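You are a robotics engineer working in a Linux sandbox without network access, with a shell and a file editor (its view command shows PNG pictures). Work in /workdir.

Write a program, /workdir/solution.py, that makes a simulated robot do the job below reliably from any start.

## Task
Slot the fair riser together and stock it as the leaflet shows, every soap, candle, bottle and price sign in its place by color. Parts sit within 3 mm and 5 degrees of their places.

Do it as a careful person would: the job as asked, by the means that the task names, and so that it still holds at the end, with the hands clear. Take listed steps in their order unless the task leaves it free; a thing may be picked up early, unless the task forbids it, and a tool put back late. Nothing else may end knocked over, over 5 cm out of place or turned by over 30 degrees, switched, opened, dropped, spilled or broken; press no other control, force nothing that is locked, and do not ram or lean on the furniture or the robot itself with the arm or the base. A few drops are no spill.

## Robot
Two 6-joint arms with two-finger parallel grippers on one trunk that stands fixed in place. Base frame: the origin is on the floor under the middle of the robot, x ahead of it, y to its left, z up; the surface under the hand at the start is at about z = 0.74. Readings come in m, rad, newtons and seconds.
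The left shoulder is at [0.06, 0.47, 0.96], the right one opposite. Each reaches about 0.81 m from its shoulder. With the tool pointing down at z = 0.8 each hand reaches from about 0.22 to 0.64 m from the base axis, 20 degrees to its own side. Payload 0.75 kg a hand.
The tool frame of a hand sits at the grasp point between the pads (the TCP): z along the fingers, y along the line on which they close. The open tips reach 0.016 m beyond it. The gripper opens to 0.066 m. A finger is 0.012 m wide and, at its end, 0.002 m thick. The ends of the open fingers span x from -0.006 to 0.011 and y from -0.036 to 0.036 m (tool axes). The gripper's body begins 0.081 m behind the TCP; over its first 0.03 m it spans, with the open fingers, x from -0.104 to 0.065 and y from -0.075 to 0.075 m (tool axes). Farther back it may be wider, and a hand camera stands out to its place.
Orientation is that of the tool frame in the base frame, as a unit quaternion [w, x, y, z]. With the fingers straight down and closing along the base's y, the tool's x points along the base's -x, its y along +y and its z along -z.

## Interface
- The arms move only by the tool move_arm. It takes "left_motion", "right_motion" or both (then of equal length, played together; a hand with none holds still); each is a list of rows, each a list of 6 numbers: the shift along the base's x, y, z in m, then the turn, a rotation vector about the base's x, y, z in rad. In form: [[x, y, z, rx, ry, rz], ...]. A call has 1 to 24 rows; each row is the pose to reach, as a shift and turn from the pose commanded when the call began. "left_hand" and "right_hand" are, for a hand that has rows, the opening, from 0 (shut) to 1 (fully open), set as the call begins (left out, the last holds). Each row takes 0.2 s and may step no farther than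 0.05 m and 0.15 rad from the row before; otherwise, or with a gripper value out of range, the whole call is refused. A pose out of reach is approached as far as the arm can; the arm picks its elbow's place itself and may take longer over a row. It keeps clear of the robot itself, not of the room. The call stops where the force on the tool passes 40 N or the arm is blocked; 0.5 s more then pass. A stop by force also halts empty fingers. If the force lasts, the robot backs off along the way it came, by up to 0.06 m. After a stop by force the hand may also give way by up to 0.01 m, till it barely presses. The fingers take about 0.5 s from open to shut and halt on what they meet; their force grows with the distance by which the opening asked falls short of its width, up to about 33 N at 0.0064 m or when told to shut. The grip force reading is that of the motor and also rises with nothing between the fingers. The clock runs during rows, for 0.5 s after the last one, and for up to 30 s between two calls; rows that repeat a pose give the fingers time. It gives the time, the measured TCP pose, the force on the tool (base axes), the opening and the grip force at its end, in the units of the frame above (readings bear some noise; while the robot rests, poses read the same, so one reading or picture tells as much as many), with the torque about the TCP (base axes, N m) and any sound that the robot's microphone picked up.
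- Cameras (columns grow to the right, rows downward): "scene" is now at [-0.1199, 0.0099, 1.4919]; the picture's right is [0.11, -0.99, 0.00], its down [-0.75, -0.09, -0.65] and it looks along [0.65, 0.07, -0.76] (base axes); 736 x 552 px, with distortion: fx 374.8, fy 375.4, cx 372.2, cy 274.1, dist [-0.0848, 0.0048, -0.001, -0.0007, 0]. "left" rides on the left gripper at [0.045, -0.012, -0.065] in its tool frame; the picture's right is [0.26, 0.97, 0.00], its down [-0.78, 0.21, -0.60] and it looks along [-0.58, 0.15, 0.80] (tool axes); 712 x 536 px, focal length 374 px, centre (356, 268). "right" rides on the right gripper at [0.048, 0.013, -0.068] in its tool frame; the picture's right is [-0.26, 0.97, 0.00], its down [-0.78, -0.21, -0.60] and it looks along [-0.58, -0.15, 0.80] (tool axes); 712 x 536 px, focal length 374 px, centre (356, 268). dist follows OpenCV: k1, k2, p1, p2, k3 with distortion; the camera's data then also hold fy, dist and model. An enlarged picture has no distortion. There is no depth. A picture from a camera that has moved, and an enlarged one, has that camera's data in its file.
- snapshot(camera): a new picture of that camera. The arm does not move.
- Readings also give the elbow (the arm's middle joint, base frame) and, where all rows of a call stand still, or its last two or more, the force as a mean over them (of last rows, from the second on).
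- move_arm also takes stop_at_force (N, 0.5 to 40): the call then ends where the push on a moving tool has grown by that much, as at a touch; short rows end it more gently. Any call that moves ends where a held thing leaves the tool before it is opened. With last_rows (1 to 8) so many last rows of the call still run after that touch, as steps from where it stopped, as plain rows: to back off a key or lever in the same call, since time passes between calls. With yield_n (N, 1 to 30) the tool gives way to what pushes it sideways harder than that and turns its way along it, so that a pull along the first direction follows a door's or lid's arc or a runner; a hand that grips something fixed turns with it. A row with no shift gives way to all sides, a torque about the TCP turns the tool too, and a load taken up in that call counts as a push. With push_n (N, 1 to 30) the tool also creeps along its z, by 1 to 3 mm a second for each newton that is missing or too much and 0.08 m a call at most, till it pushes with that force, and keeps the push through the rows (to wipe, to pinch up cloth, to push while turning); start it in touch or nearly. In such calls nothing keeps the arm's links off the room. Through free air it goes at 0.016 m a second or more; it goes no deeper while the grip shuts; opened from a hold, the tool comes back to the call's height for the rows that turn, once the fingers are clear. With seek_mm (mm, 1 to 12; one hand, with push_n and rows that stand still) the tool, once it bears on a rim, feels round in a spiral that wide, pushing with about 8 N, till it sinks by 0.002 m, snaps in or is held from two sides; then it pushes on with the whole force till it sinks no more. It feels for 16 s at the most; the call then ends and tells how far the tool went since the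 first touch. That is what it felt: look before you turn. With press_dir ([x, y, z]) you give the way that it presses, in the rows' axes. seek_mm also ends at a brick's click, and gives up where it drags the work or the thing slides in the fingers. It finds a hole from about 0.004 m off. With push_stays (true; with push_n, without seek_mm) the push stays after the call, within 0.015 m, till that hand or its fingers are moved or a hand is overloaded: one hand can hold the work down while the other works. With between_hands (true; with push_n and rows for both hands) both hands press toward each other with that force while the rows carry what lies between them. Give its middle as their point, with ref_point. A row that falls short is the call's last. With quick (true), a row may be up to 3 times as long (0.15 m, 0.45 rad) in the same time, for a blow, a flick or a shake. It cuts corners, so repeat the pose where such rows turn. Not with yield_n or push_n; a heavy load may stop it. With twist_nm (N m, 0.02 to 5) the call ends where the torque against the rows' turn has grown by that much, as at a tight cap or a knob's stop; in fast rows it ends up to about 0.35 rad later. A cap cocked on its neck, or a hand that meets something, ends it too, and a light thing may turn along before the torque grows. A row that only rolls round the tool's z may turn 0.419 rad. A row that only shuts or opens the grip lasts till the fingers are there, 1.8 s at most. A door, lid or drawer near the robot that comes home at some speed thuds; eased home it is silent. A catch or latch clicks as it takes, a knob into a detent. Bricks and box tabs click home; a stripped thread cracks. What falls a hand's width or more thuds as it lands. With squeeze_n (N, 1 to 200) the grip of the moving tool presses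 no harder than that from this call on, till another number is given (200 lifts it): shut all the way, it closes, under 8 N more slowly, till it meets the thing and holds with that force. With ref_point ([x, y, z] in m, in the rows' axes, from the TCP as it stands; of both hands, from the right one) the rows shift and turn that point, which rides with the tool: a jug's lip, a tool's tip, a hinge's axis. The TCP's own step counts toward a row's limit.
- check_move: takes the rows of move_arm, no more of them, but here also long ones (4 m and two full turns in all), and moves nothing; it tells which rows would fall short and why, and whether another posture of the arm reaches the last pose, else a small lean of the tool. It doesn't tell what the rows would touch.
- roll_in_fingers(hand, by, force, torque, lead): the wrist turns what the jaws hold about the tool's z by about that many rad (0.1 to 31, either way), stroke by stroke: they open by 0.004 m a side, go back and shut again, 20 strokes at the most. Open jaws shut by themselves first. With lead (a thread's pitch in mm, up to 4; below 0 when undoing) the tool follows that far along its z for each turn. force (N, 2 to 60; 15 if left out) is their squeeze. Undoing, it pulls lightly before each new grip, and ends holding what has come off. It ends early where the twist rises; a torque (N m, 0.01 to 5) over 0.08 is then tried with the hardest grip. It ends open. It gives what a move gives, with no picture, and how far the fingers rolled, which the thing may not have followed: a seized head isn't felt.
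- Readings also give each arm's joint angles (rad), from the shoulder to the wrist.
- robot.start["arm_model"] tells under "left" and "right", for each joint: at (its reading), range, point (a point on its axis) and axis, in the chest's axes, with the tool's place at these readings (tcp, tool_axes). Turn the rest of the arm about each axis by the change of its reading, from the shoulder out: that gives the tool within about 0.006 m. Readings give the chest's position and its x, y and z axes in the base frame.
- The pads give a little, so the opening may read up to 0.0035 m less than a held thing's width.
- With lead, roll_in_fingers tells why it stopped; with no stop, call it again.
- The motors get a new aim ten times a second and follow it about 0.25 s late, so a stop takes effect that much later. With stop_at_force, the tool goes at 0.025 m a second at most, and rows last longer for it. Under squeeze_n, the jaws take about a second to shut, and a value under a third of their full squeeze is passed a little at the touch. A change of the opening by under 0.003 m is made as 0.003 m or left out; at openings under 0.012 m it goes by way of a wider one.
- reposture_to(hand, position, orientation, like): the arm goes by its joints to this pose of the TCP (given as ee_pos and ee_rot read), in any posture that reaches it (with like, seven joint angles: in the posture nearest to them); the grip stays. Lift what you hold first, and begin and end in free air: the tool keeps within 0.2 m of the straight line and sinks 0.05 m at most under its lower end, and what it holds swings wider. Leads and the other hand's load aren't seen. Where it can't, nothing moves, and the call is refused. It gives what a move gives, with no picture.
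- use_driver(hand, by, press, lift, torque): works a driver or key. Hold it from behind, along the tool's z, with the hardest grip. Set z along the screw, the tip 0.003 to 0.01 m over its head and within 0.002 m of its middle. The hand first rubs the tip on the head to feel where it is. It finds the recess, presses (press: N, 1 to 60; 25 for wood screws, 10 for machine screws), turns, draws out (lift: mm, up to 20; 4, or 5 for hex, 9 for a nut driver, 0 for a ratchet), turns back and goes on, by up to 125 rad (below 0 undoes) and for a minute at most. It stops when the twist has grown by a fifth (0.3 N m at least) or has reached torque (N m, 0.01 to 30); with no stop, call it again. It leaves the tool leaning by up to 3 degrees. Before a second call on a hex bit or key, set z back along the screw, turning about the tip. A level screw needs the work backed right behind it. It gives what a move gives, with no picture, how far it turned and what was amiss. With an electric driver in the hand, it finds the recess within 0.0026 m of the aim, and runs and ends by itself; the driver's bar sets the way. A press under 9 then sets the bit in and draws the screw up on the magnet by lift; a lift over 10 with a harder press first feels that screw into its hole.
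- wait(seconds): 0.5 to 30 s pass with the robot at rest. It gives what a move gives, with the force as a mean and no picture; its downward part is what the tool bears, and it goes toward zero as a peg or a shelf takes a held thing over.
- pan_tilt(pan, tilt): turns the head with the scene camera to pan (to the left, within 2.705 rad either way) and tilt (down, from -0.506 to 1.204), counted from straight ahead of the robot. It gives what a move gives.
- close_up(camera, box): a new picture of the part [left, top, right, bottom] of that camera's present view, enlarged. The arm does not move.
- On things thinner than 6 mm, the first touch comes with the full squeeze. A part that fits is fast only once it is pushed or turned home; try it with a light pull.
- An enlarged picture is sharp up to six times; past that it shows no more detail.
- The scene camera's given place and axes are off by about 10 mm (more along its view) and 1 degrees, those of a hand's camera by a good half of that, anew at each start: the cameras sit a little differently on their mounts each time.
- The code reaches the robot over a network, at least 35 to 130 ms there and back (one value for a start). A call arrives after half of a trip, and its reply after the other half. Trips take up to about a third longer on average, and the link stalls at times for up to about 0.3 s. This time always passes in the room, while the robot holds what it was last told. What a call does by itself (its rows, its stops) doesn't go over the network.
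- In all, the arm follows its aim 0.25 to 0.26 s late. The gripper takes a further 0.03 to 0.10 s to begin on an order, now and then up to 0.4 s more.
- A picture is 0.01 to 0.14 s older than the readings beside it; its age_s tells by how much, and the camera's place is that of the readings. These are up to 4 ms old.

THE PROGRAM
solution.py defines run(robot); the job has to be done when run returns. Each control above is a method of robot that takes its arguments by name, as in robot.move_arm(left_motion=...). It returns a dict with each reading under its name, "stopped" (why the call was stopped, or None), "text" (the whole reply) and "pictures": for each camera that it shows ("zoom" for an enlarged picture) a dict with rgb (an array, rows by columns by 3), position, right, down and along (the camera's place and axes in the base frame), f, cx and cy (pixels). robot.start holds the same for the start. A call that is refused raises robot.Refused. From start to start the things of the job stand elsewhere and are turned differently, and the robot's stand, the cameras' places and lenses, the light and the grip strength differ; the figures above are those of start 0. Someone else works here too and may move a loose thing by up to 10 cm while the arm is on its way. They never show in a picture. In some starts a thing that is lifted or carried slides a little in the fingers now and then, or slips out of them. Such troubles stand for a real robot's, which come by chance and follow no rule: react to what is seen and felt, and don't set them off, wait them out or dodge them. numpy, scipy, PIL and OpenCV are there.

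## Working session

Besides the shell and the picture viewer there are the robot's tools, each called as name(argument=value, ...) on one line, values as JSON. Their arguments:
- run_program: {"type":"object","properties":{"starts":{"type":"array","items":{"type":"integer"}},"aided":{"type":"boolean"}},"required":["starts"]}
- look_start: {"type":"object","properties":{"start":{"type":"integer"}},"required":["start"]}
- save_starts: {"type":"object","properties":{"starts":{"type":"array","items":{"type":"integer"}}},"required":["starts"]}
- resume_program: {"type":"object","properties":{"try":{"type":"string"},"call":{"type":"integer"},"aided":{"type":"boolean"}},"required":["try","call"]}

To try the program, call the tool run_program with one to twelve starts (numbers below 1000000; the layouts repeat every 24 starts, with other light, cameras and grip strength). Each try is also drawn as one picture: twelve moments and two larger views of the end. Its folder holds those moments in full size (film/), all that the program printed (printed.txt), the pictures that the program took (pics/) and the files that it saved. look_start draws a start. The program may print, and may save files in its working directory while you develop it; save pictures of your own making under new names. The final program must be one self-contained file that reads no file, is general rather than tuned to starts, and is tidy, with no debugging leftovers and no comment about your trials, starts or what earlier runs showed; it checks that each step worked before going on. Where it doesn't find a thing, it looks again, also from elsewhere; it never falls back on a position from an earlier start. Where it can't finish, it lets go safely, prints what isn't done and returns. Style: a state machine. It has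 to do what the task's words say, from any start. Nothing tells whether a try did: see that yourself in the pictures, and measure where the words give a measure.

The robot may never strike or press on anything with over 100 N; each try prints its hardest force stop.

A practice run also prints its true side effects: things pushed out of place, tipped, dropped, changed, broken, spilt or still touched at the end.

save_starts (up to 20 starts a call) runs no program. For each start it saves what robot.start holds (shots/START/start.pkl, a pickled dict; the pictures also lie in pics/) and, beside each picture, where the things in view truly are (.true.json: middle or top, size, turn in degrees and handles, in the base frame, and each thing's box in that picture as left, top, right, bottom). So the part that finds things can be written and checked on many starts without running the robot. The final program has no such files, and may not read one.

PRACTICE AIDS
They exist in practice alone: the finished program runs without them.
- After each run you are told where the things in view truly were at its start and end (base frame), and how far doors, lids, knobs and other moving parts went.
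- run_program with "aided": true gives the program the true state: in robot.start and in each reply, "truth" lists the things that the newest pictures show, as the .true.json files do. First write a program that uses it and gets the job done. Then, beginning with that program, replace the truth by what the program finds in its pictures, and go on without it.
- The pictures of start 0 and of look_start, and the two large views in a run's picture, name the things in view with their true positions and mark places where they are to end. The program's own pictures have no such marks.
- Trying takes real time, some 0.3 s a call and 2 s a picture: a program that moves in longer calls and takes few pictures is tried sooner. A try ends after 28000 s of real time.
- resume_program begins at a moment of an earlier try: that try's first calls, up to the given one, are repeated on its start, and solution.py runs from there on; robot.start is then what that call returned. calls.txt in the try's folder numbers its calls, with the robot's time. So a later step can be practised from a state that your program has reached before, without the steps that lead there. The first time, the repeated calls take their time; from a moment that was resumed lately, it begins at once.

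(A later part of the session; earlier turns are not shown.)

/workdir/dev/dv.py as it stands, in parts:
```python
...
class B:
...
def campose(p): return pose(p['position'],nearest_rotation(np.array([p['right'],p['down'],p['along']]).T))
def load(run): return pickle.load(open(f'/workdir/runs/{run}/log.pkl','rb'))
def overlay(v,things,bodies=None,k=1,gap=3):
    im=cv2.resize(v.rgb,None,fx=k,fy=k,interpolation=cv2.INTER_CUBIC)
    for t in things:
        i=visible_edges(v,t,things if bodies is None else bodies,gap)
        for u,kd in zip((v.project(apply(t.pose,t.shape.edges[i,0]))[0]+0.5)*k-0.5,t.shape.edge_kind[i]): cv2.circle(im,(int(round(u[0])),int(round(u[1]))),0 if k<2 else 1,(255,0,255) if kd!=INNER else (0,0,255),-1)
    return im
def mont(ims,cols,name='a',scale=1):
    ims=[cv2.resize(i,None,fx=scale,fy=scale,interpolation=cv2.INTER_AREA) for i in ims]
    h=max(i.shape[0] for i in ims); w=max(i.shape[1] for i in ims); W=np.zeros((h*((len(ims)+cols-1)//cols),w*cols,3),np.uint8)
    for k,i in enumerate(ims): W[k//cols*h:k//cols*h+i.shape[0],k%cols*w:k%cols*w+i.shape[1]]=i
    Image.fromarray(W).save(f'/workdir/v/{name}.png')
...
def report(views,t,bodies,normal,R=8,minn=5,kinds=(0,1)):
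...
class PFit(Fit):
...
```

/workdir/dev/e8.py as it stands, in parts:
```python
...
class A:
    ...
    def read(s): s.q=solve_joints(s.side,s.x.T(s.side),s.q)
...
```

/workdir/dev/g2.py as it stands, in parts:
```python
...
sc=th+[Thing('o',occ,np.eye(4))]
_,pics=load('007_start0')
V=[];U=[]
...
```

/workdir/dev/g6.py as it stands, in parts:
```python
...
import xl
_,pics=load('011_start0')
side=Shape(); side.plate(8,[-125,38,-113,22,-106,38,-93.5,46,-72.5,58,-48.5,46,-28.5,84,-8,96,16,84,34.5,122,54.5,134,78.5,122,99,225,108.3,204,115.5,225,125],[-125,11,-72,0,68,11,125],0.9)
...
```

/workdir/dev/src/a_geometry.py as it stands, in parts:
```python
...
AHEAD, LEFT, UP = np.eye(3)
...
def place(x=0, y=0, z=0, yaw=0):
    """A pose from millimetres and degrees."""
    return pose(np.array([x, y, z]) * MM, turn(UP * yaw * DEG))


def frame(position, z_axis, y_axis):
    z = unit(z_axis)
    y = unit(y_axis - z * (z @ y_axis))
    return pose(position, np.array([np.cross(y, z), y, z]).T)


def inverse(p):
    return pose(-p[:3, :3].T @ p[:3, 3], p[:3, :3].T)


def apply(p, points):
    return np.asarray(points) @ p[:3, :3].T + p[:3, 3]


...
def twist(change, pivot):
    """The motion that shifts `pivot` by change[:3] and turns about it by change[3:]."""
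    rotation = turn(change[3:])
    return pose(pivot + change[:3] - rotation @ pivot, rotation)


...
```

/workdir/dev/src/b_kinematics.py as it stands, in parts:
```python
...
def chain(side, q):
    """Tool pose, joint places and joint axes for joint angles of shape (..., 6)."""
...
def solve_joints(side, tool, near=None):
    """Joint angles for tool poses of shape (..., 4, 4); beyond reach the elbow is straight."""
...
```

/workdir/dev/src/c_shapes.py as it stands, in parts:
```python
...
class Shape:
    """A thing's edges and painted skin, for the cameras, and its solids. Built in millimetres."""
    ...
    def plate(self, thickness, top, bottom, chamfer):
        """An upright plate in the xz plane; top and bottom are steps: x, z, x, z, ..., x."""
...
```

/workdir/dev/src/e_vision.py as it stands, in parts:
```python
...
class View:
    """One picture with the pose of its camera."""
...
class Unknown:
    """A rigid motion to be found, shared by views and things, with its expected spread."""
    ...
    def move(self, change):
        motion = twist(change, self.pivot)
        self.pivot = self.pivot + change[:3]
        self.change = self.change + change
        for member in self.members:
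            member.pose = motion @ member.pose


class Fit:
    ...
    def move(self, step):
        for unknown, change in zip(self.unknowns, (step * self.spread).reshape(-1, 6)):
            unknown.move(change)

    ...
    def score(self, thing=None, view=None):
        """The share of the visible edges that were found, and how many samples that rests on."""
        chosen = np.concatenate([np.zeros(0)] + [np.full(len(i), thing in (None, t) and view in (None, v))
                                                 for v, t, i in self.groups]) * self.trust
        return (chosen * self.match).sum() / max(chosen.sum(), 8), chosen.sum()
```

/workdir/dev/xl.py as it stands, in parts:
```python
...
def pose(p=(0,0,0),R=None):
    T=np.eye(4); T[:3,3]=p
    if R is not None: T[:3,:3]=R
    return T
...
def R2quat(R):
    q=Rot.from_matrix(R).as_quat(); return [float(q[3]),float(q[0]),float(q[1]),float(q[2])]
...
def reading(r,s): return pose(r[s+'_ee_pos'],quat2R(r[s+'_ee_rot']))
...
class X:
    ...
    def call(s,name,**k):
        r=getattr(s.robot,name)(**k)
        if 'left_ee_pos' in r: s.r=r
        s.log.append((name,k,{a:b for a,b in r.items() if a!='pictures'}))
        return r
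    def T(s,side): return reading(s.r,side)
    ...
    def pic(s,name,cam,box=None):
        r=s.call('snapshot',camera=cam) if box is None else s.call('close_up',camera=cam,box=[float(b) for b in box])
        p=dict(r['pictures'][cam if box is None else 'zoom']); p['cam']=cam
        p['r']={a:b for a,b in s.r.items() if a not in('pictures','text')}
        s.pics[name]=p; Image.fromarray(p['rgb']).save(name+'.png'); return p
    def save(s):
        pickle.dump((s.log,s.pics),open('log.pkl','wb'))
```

View /workdir/v/a.png

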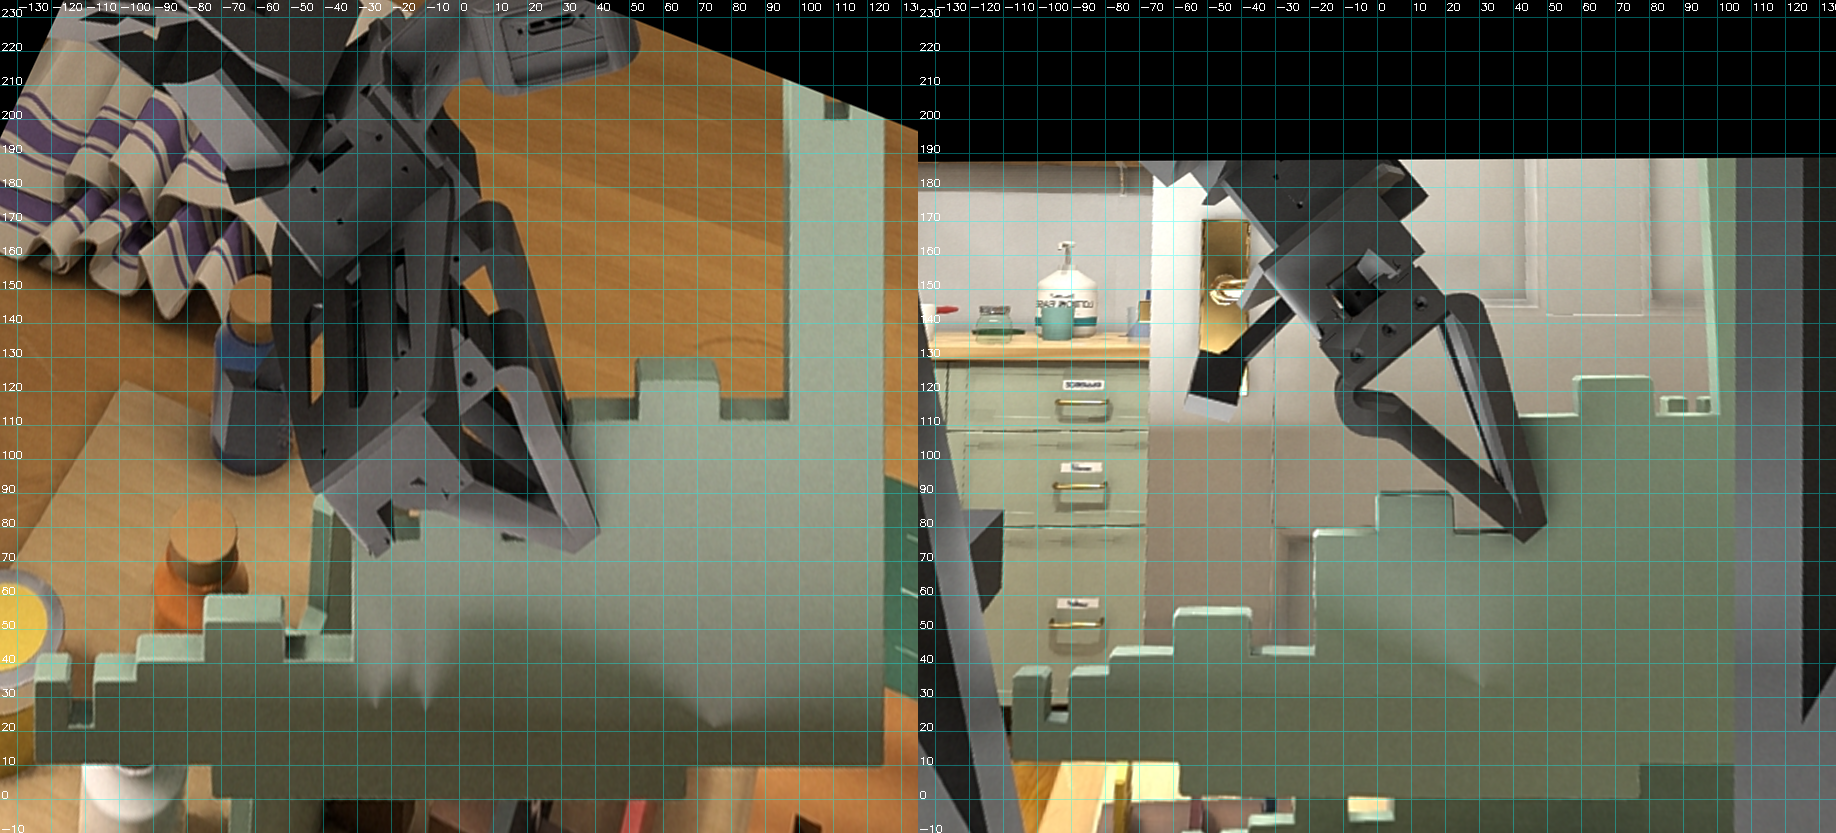

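```bash
cd /workdir/dev; cat > g7.py <<'E'
from dv import *
import xl,vis0
_,pics=load('011_start0'); _,p7=load('007_start0')
def build(p):
    s=Shape(); top=[-125,p['zf'],p['xr']-p['wr'],p['zr'],p['xr']+p['wr'],p['zf']]
    for i in range(3):
        z=p['z0']+i*p['dz']; x=p['x0']+i*p['dx']; top+=[x-p['ds'],z,x-p['wt'],z+p['ht'],x+p['wt'],z]
    top+=[p['xp'],225,p['xh']-p['wr'],p['zh'],p['xh']+p['wr'],225,125]
    s.plate(8,top,[-125,p['zb'],p['b0'],0,p['b1'],p['zb'],125],p['c']); return s
P=dict(zf=35.5,xr=-111,wr=3.6,zr=22,z0=42,dz=35,x0=-63,dx=64,ds=32,wt=12,ht=11.5,xp=98,xh=111,zh=200,zb=10,b0=-73,b1=67,c=0.9)
side=build(P)
G=np.array([0.468+0.035,-0.164,0.749+0.095]); z=np.array([np.sin(.7),0,-np.cos(.7)]); T=frame(G,z,LEFT); H=inverse(T)@place(468,-164,749)
t=B('s',side,place(468,-164,749)); VV=[];UU=[]
for n,names in [('show',['show']+['show%d'%i for i in range(5)]),('face',['faceall']+['face%d'%i for i in range(6)])]:
    O=xl.reading(pics[n]['r'],'right')@H; M=t.pose@inverse(O)
    V=[View(pics[k],M@campose(pics[k])) for k in names]; u=Unknown(V,t.pose[:3,3]+[0,0,.1],12,2)
    f=Fit(V[:1],[t],[t],[u],(50,25,10)); print(f.score()); f=Fit(V,[t],[t],[u],(20,10)); print(f.score(),u.change); VV+=V[1:]; UU.append(u)
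f=PFit(VV,[t],[t],UU,build,P,{k:1.5 if k!='c' else .3 for k in P},[t])
f=PFit(VV,[t],[t],UU,build,f.p,{k:1.5 if k!='c' else .3 for k in P},[t])
report(VV,t,[t],LEFT)
mont([overlay(v,[t]) for v in [VV[0],VV[3],VV[4],VV[5],VV[6],VV[7]]],3,scale=.8)
E
python g7.py
```

```text
(np.float64(0.6460385619339084), np.float64(323.20000000000005))
(np.float64(0.5258157856955566), np.float64(1589.7999999999997)) [ 0.0072  0.0044 -0.0272 -0.0206  0.0425  0.0521]
(np.float64(0.5463266113222406), np.float64(336.4))
(np.float64(0.3357734431569767), np.float64(1379.2)) [-0.0021 -0.0026  0.0041  0.0321 -0.0316  0.0363]
score 0.50 zf=34.52(0.17) xr=-111.46(0.12) wr=3.91(0.06) zr=20.65(0.27) z0=40.36(0.12) dz=35.71(0.05) x0=-62.87(0.09) dx=64.03(0.05) ds=32.20(0.07) wt=11.84(0.05) ht=11.67(0.05) xp=97.63(0.07) xh=111.39(0.09) zh=200.07(0.30) zb=10.13(0.06) b0=-72.61(0.13) b1=66.93(0.14) c=-0.12(0.08)
score 0.51 zf=34.50(0.17) xr=-111.44(0.12) wr=3.93(0.06) zr=20.52(0.27) z0=40.39(0.13) dz=35.99(0.05) x0=-62.75(0.10) dx=64.08(0.05) ds=32.20(0.07) wt=11.82(0.05) ht=12.00(0.05) xp=97.80(0.07) xh=111.49(0.09) zh=201.19(0.29) zb=10.26(0.06) b0=-72.62(0.13) b1=66.99(0.13) c=-0.27(0.08)
   ('x', np.float64(-125.0)) -0.00 (0.51) n=29 at 12..33
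   ('x', np.float64(-115.4)) +0.05 (0.72) n=13 at 22..34
   ('x', np.float64(-107.5)) -0.00 (0.02) n=11 at 22..34
   ('x', np.float64(-74.6)) -0.05 (0.20) n=11 at 42..51
   ('x', np.float64(-72.6)) +0.02 (0.15) n=16 at 1..9
   ('x', np.float64(-50.9)) +0.06 (0.11) n=18 at 42..51
   ('x', np.float64(-30.9)) +0.02 (0.10) n=50 at 42..74
   ('x', np.float64(13.2)) -0.07 (0.02) n=6 at 78..80
   ('x', np.float64(33.2)) -0.17 (0.84) n=55 at 78..111
   ('x', np.float64(53.6)) -0.01 (0.04) n=15 at 114..123
   ('x', np.float64(67.0)) -0.02 (0.13) n=16 at 1..9
   ('x', np.float64(77.2)) -0.38 (0.13) n=18 at 114..123
   ('x', np.float64(97.8)) -0.00 (0.31) n=193 at 113..224
   ('x', np.float64(107.6)) -0.03 (0.16) n=19 at 202..224
   ('x', np.float64(115.4)) +0.00 (0.02) n=16 at 202..220
   ('x', np.float64(125.0)) +0.02 (0.14) n=411 at 11..221
   ('z', np.float64(-0.3)) +0.11 (0.40) n=205 at -71..66
   ('z', np.float64(0.0)) -0.03 (0.07) n=62 at -71..66
   ('z', np.float64(10.0)) -0.05 (0.17) n=140 at -124..124
   ('z', np.float64(10.3)) +0.05 (0.05) n=59 at -122..104
   ('z', np.float64(20.8)) -0.05 (0.05) n=5 at -114..-110
   ('z', np.float64(34.5)) -0.20 (0.01) n=5 at -107..-102
   ('z', np.float64(34.8)) +0.02 (0.03) n=17 at -124..-96
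   ('z', np.float64(40.4)) +0.19 (0.35) n=30 at -94..-32
   ('z', np.float64(40.7)) +0.08 (0.19) n=48 at -94..-32
   ('z', np.float64(52.4)) -0.03 (0.12) n=46 at -74..-52
   ('z', np.float64(76.4)) -0.03 (0.62) n=71 at -30..32
   ('z', np.float64(88.4)) -0.12 (0.18) n=35 at -9..12
   ('z', np.float64(112.4)) -0.05 (0.07) n=80 at 34..97
   ('z', np.float64(124.4)) -0.01 (0.08) n=89 at 55..76
   ('z', np.float64(225.0)) -1.71 (0.02) n=6 at 99..105
```

View /workdir/v/a.png

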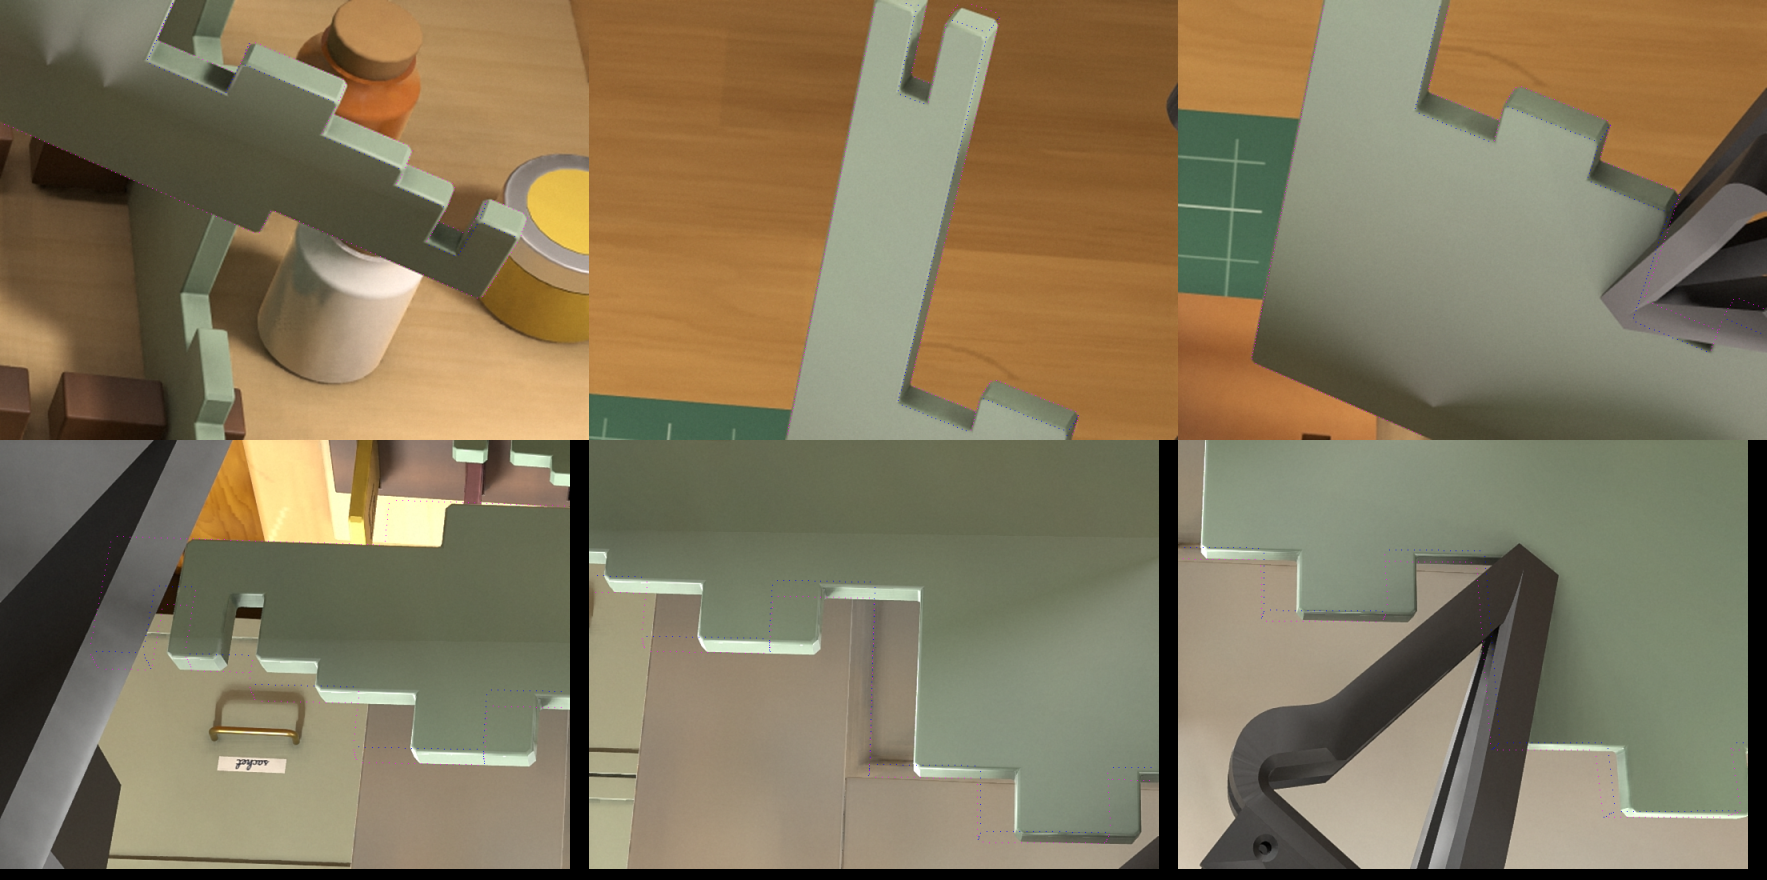

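```bash
cd /workdir/dev; python - <<'E'
s=open('g7.py').read()
s=s.replace("P=dict(zf=35.5,xr=-111,wr=3.6,zr=22,z0=42,dz=35,x0=-63,dx=64,ds=32,wt=12,ht=11.5,xp=98,xh=111,zh=200,zb=10,b0=-73,b1=67,c=0.9)","P=dict(zf=35,xr=-111.4,wr=3.6,zr=21,z0=41,dz=36,x0=-63,dx=64,ds=32,wt=12,ht=12,xp=98,xh=111.4,zh=201,zb=10.3,b0=-72.6,b1=67,c=0.4)")
s=s.replace("@H; M=t.pose","@H\n    if n=='face': O=twist(np.array([0.0087,-0.0204,-0.0145,-0.0646,0.009,0.0011]),O[:3,3])@O\n    M=t.pose")
open('g7.py','w').write(s)
E
python g7.py; python - <<'E'
from PIL import Image
R='/workdir/runs/011_start0/'
a=Image.open(R+'face0.png').rotate(180).crop((20,100,540,480)).resize((1040,760),Image.LANCZOS); b=Image.open(R+'show3.png').crop((300,0,600,220)).resize((900,660),Image.LANCZOS)
W=Image.new('RGB',(1940,760)); W.paste(a,(0,0)); W.paste(b,(1040,0)); W.save('/workdir/v/b.png')
E
```

```text
(np.float64(0.6774940638956775), np.float64(338.79999999999995))
(np.float64(0.5186175091915497), np.float64(1663.2)) [ 0.0074  0.0051 -0.0256 -0.0036  0.0479  0.0446]
(np.float64(0.5511349301058855), np.float64(352.4))
(np.float64(0.3899414765531351), np.float64(1452.8)) [ 0.0058 -0.0136 -0.0095 -0.0313 -0.0165  0.031 ]
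score 0.52 zf=35.18(0.17) xr=-111.35(0.12) wr=3.87(0.06) zr=21.00(0.28) z0=41.11(0.12) dz=36.20(0.04) x0=-62.63(0.09) dx=64.05(0.05) ds=32.21(0.07) wt=11.83(0.05) ht=12.09(0.05) xp=97.76(0.07) xh=111.45(0.09) zh=202.72(0.27) zb=10.34(0.06) b0=-72.63(0.13) b1=67.05(0.13) c=-0.11(0.08)
score 0.53 zf=35.11(0.17) xr=-111.35(0.11) wr=3.88(0.05) zr=20.92(0.28) z0=41.04(0.12) dz=36.26(0.04) x0=-62.59(0.08) dx=64.06(0.05) ds=32.20(0.07) wt=11.82(0.05) ht=12.10(0.05) xp=97.81(0.07) xh=111.50(0.09) zh=202.84(0.26) zb=10.36(0.06) b0=-72.62(0.13) b1=67.07(0.13) c=-0.15(0.08)
   ('x', np.float64(-125.0)) -0.02 (0.50) n=29 at 11..34
   ('x', np.float64(-115.2)) +0.01 (0.31) n=21 at 22..34
   ('x', np.float64(-107.5)) +0.01 (0.04) n=11 at 22..34
   ('x', np.float64(-94.8)) +0.14 (0.48) n=7 at 36..40
   ('x', np.float64(-74.4)) +0.00 (0.04) n=23 at 42..52
   ('x', np.float64(-72.6)) +0.01 (0.13) n=16 at 1..9
   ('x', np.float64(-50.8)) +0.03 (0.11) n=18 at 42..52
   ('x', np.float64(-30.7)) +0.01 (0.13) n=49 at 42..75
   ('x', np.float64(13.3)) -0.01 (0.03) n=5 at 79..81
   ('x', np.float64(33.3)) -0.12 (1.16) n=52 at 79..112
   ('x', np.float64(53.7)) -0.01 (0.03) n=15 at 115..124
   ('x', np.float64(67.1)) -0.04 (0.14) n=16 at 1..9
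   ('x', np.float64(77.3)) -0.35 (0.13) n=18 at 115..124
   ('x', np.float64(97.8)) -0.00 (0.22) n=200 at 115..224
   ('x', np.float64(107.6)) -0.03 (0.15) n=17 at 204..224
   ('x', np.float64(115.4)) -0.01 (0.01) n=16 at 204..222
   ('x', np.float64(125.0)) +0.02 (0.15) n=414 at 11..224
   ('z', np.float64(-0.2)) +0.13 (0.40) n=206 at -71..66
   ('z', np.float64(0.0)) -0.06 (0.08) n=62 at -71..66
   ('z', np.float64(10.2)) -0.05 (0.13) n=140 at -124..124
   ('z', np.float64(10.4)) +0.04 (0.05) n=60 at -124..104
   ('z', np.float64(21.1)) -0.02 (0.02) n=5 at -114..-109
   ('z', np.float64(35.3)) +0.01 (0.02) n=16 at -124..-96
   ('z', np.float64(41.0)) +0.06 (0.29) n=34 at -94..-32
   ('z', np.float64(41.2)) +0.06 (0.19) n=48 at -94..-32
   ('z', np.float64(53.1)) -0.05 (0.08) n=24 at -65..-52
   ('z', np.float64(53.3)) -0.00 (0.16) n=24 at -73..-52
   ('z', np.float64(77.3)) +0.01 (0.54) n=73 at -30..32
   ('z', np.float64(89.4)) -0.08 (0.18) n=37 at -9..12
   ('z', np.float64(113.6)) -0.05 (0.07) n=82 at 35..97
   ('z', np.float64(125.7)) -0.02 (0.08) n=90 at 55..76
   ('z', np.float64(225.0)) +0.00 (0.03) n=7 at 99..106
```

View /workdir/v/b.png

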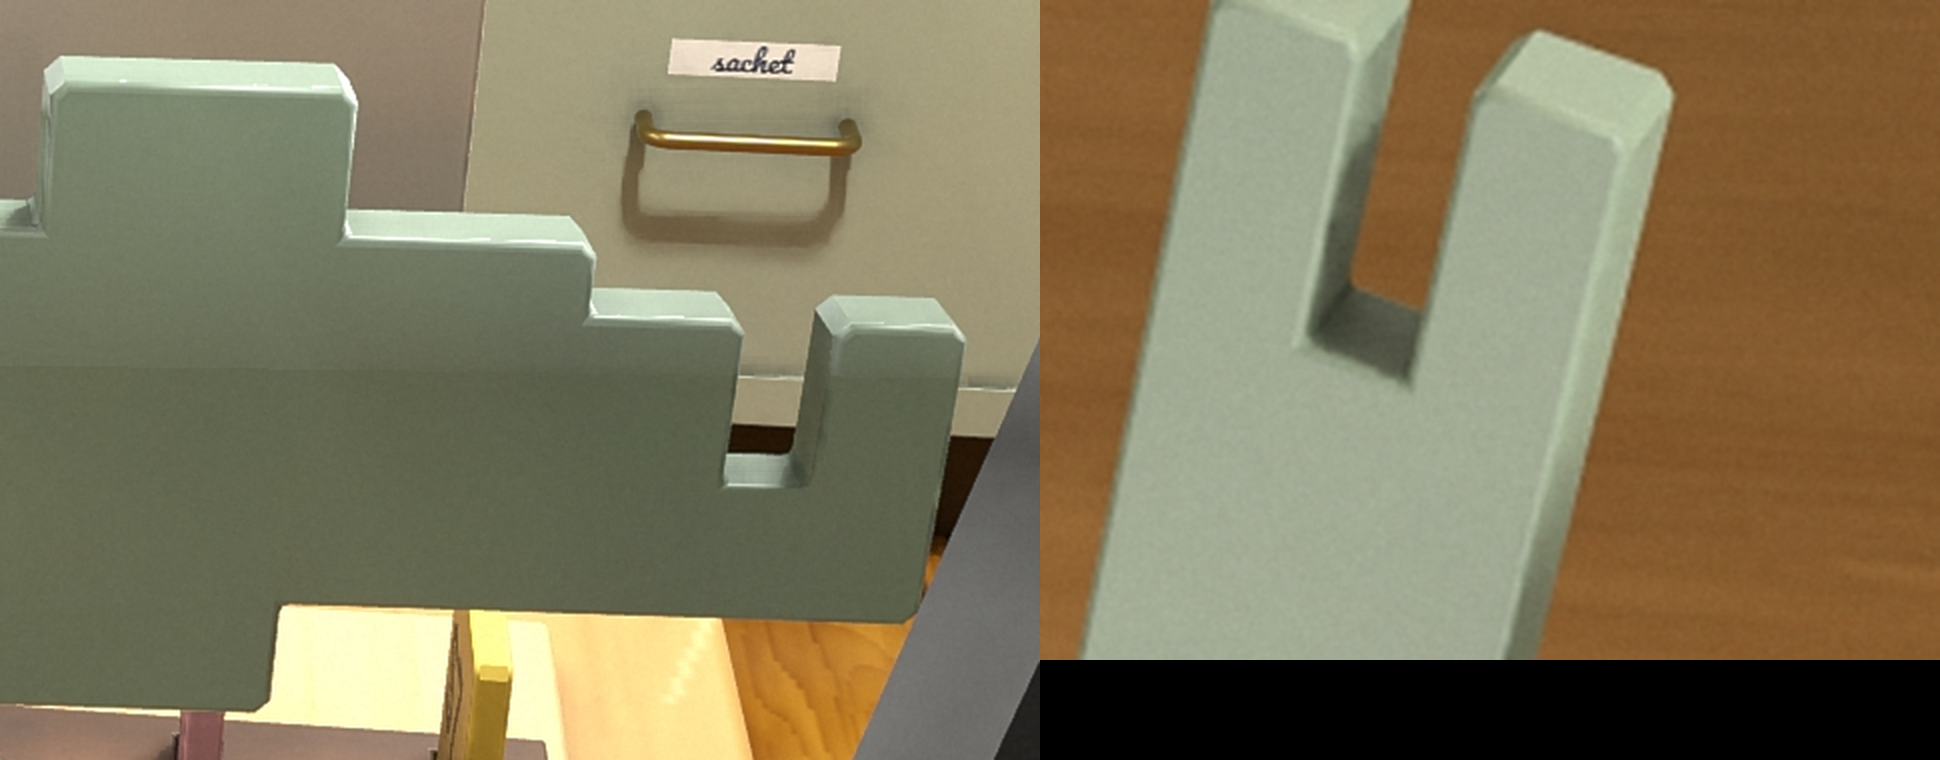

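```bash
cd /workdir/dev; python - <<'E'
s=open('g7.py').read()
s=s.replace("    f=Fit(V[:1],[t],[t],[u],(50,25,10)); print(f.score());","""    best=None; P0=[v.pose.copy() for v in V]; rng=np.random.default_rng(0)
    for k in range(12):
        for v,p in zip(V,P0): v.pose=p.copy()
        u=Unknown(V,t.pose[:3,3]+[0,0,.1],12,2); u.move(rng.standard_normal(6)*u.spread*.4*(k>0)); u.spread*=.5; sc=Fit(V[:1],[t],[t],[u],(25,10)).score()[0]; print(round(sc,2),end=' ')
        if best is None or sc>best[0]: best=(sc,[v.pose.copy() for v in V])
    for v,p in zip(V,best[1]): v.pose=p
    u=Unknown(V,t.pose[:3,3]+[0,0,.1],3,.7)
   """)
s=s.replace("report(VV,t,[t],LEFT)","")
open('g7.py','w').write(s)
E
python g7.py
```

```text
0.37 0.48 0.18 0.48 0.48 0.19 0.15 0.38 0.48 0.33 0.13 0.48 (np.float64(0.3440190960738004), np.float64(1702.8000000000002)) [ 0.     -0.0014 -0.001   0.0118  0.0022  0.0047]
0.55 0.55 0.56 0.56 0.56 0.56 0.53 0.55 0.56 0.56 0.56 0.56 (np.float64(0.39336035814063586), np.float64(1483.3999999999999)) [-0.001   0.0007 -0.0004 -0.0212 -0.0104  0.0132]
score 0.41 zf=36.06(0.21) xr=-111.01(0.10) wr=3.53(0.07) zr=22.80(0.23) z0=41.58(0.15) dz=35.86(0.07) x0=-63.02(0.09) dx=64.01(0.05) ds=32.07(0.06) wt=12.01(0.04) ht=12.19(0.07) xp=97.35(0.09) xh=111.20(0.13) zh=200.99(0.89) zb=10.96(0.08) b0=-72.49(0.13) b1=66.78(0.28) c=0.45(0.11)
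score 0.41 zf=36.18(0.21) xr=-110.98(0.10) wr=3.50(0.07) zr=22.92(0.23) z0=41.68(0.15) dz=35.83(0.07) x0=-63.02(0.08) dx=64.01(0.05) ds=32.08(0.06) wt=12.01(0.04) ht=12.18(0.07) xp=97.31(0.09) xh=111.13(0.13) zh=200.99(0.87) zb=10.99(0.08) b0=-72.49(0.13) b1=66.77(0.28) c=0.52(0.11)
```

```bash
cd /workdir/dev; sed -i 's/Fit(V\[:1\],\[t\],\[t\],\[u\],(25,10))/Fit(V[:1],[t],[t],[u],(50,25,10))/; s/u.spread\*=.5; //' g7.py; sed -i 's/^mont(.*/mont([overlay(v,[t],gap=2) for v in [VV[0],VV[3],VV[5],VV[6],VV[7],VV[8]]],3,scale=.8)/' g7.py; python g7.py
```

```text
0.68 0.68 0.68 0.68 0.68 0.68 0.68 0.68 0.68 0.68 0.68 0.68 (np.float64(0.5207592320986487), np.float64(1663.2)) [-0.0003 -0.0002 -0.0003 -0.0029 -0.0038  0.0052]
0.55 0.55 0.55 0.55 0.56 0.56 0.55 0.55 0.54 0.54 0.56 0.55 (np.float64(0.39261685607782637), np.float64(1451.6)) [ 0.0017 -0.0015 -0.0003  0.0053  0.0039 -0.0098]
score 0.53 zf=35.15(0.17) xr=-111.34(0.11) wr=3.86(0.05) zr=20.98(0.28) z0=41.08(0.12) dz=36.24(0.04) x0=-62.60(0.08) dx=64.05(0.05) ds=32.21(0.07) wt=11.82(0.05) ht=12.09(0.05) xp=97.78(0.07) xh=111.48(0.09) zh=202.75(0.27) zb=10.36(0.06) b0=-72.63(0.13) b1=67.06(0.13) c=-0.10(0.08)
score 0.53 zf=35.08(0.17) xr=-111.34(0.10) wr=3.87(0.05) zr=20.89(0.28) z0=41.00(0.12) dz=36.27(0.04) x0=-62.63(0.08) dx=64.08(0.05) ds=32.19(0.06) wt=11.83(0.05) ht=12.09(0.05) xp=97.81(0.07) xh=111.50(0.09) zh=202.81(0.26) zb=10.37(0.06) b0=-72.62(0.13) b1=67.07(0.13) c=-0.16(0.08)
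```

View /workdir/v/a.png

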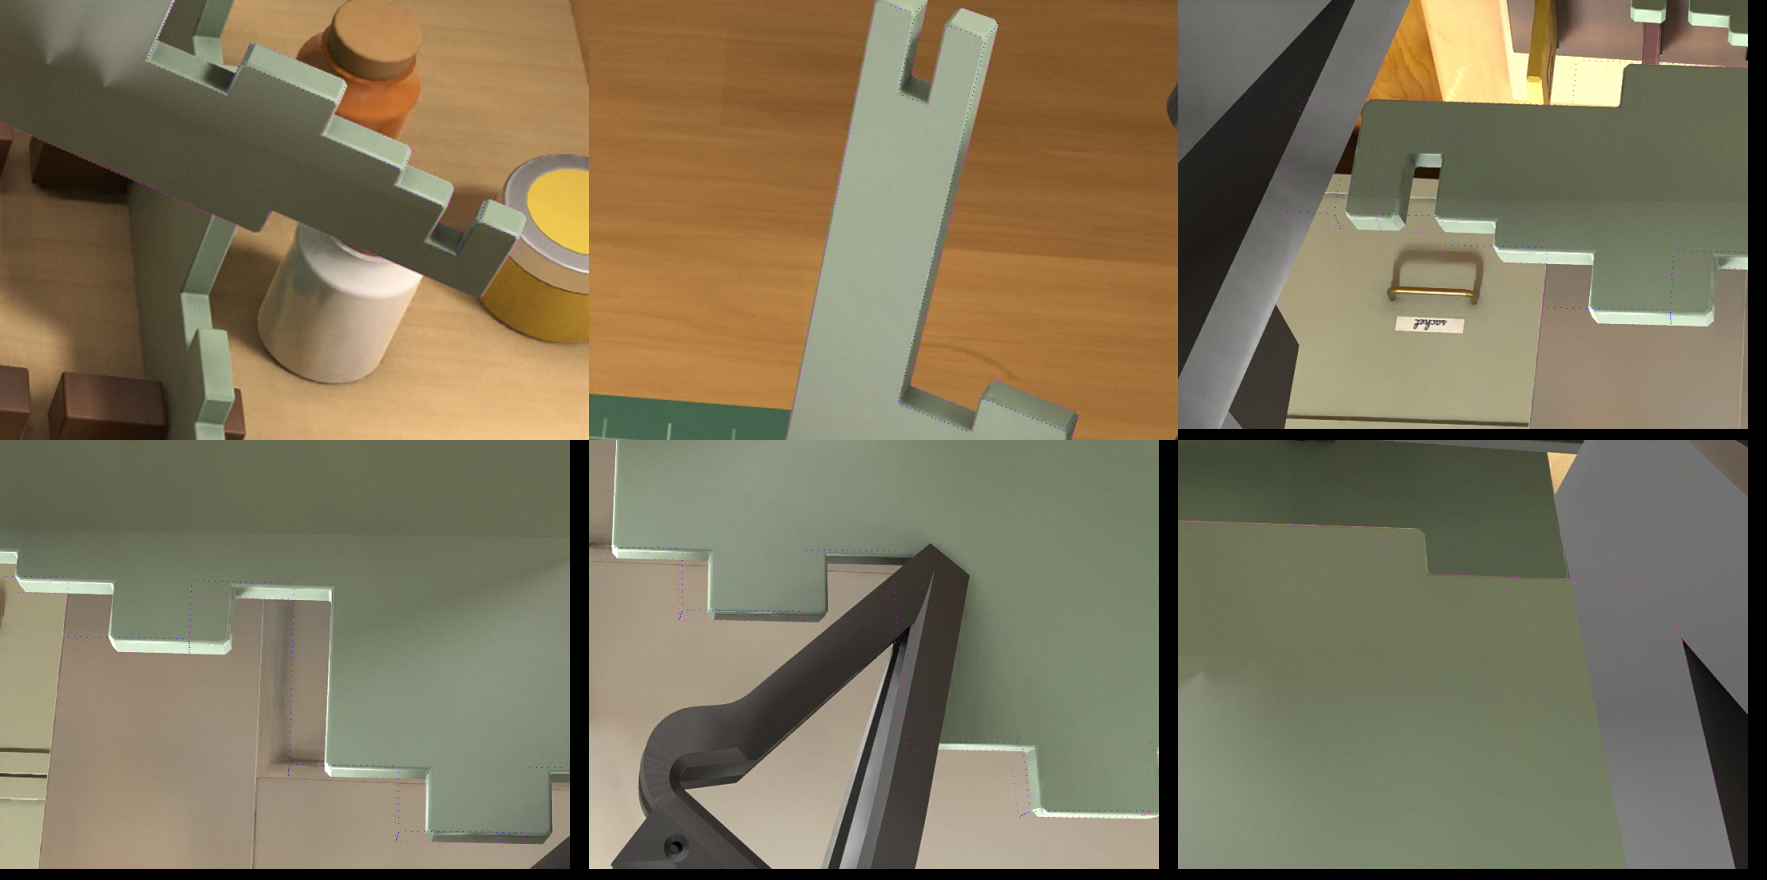

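```bash
cd /workdir/dev; cat > e9.py <<'E'
import sys,time,pickle; sys.path.insert(0,'/workdir/dev')
exec(open('/workdir/dev/src/a_geometry.py').read()); exec(open('/workdir/dev/src/b_kinematics.py').read())
from xl import X,reading,R2quat,lookpose,campose
def run(robot):
    x=X(robot)
    for h in('left','right'):
        x.pics['start_'+h]=dict(robot.start['pictures'][h],r={a:b for a,b in robot.start.items() if a not in('pictures','text')})
    try:
        for side,T in(('left',frame([0.36,0.40,1.17],[0.35,-0.1,-1],LEFT)),('right',frame([0.33,-0.27,1.2],[0.35,0.2,-1],LEFT))):
            x.call('reposture_to',hand=side,position=T[:3,3].tolist(),orientation=R2quat(T[:3,:3]),like=np.insert(solve_joints(side,T),2,0).tolist())
        x.call('pan_tilt',pan=0.15,tilt=0.88)
        p=x.pic('wide','scene'); T=campose(p)
        def px(P):
            c=apply(inverse(T),P); n=c[:,:2]/c[:,2:]; r2=(n*n).sum(1)[:,None]; k=p['dist']; return n*(1+k[0]*r2+k[1]*r2*r2)*p['f']+[p['cx'],p['cy']]
        for i,y in enumerate([0.64,0.28,-0.05,-0.38]):
            u=px(np.array([[a,y+b,z] for a,z in((0.22,.74),(0.68,0.80)) for b in(-.17,.17)])); c=(u.min(0)+u.max(0))/2; h=max(np.ptp(u[:,0]),np.ptp(u[:,1])*4/3)/2; hh=np.array([h,h*.75]); c=np.clip(c,hh,[736,552]-hh)
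            x.pic('t%d'%i,'scene',np.r_[c-hh,c+hh])
        x.pic('pl','left'); x.pic('pr','right')
    finally: x.save()
E
cp e9.py ../solution.py; python - <<'E'
exec(open('src/a_geometry.py').read()); exec(open('src/b_kinematics.py').read())
for side,T in(('left',frame([0.36,0.40,1.17],[0.35,-0.1,-1],LEFT)),('right',frame([0.33,-0.27,1.2],[0.35,0.2,-1],LEFT))): q=solve_joints(side,T); print(q,chain(side,q)[1][2:4])
E
```

```text
[ 0.2152634  -0.34404421  1.5926372   0.02155633  1.54454731  0.20248604] [[0.01632657 0.47954925 1.2626573 ]
 [0.29432093 0.41876545 1.35765449]]
[ 0.67121644 -0.24033614  1.40122201 -0.05669394  1.60147867  0.62680099] [[ 0.0497158  -0.47816808  1.26565915]
 [ 0.26517394 -0.30704346  1.38521731]]
```

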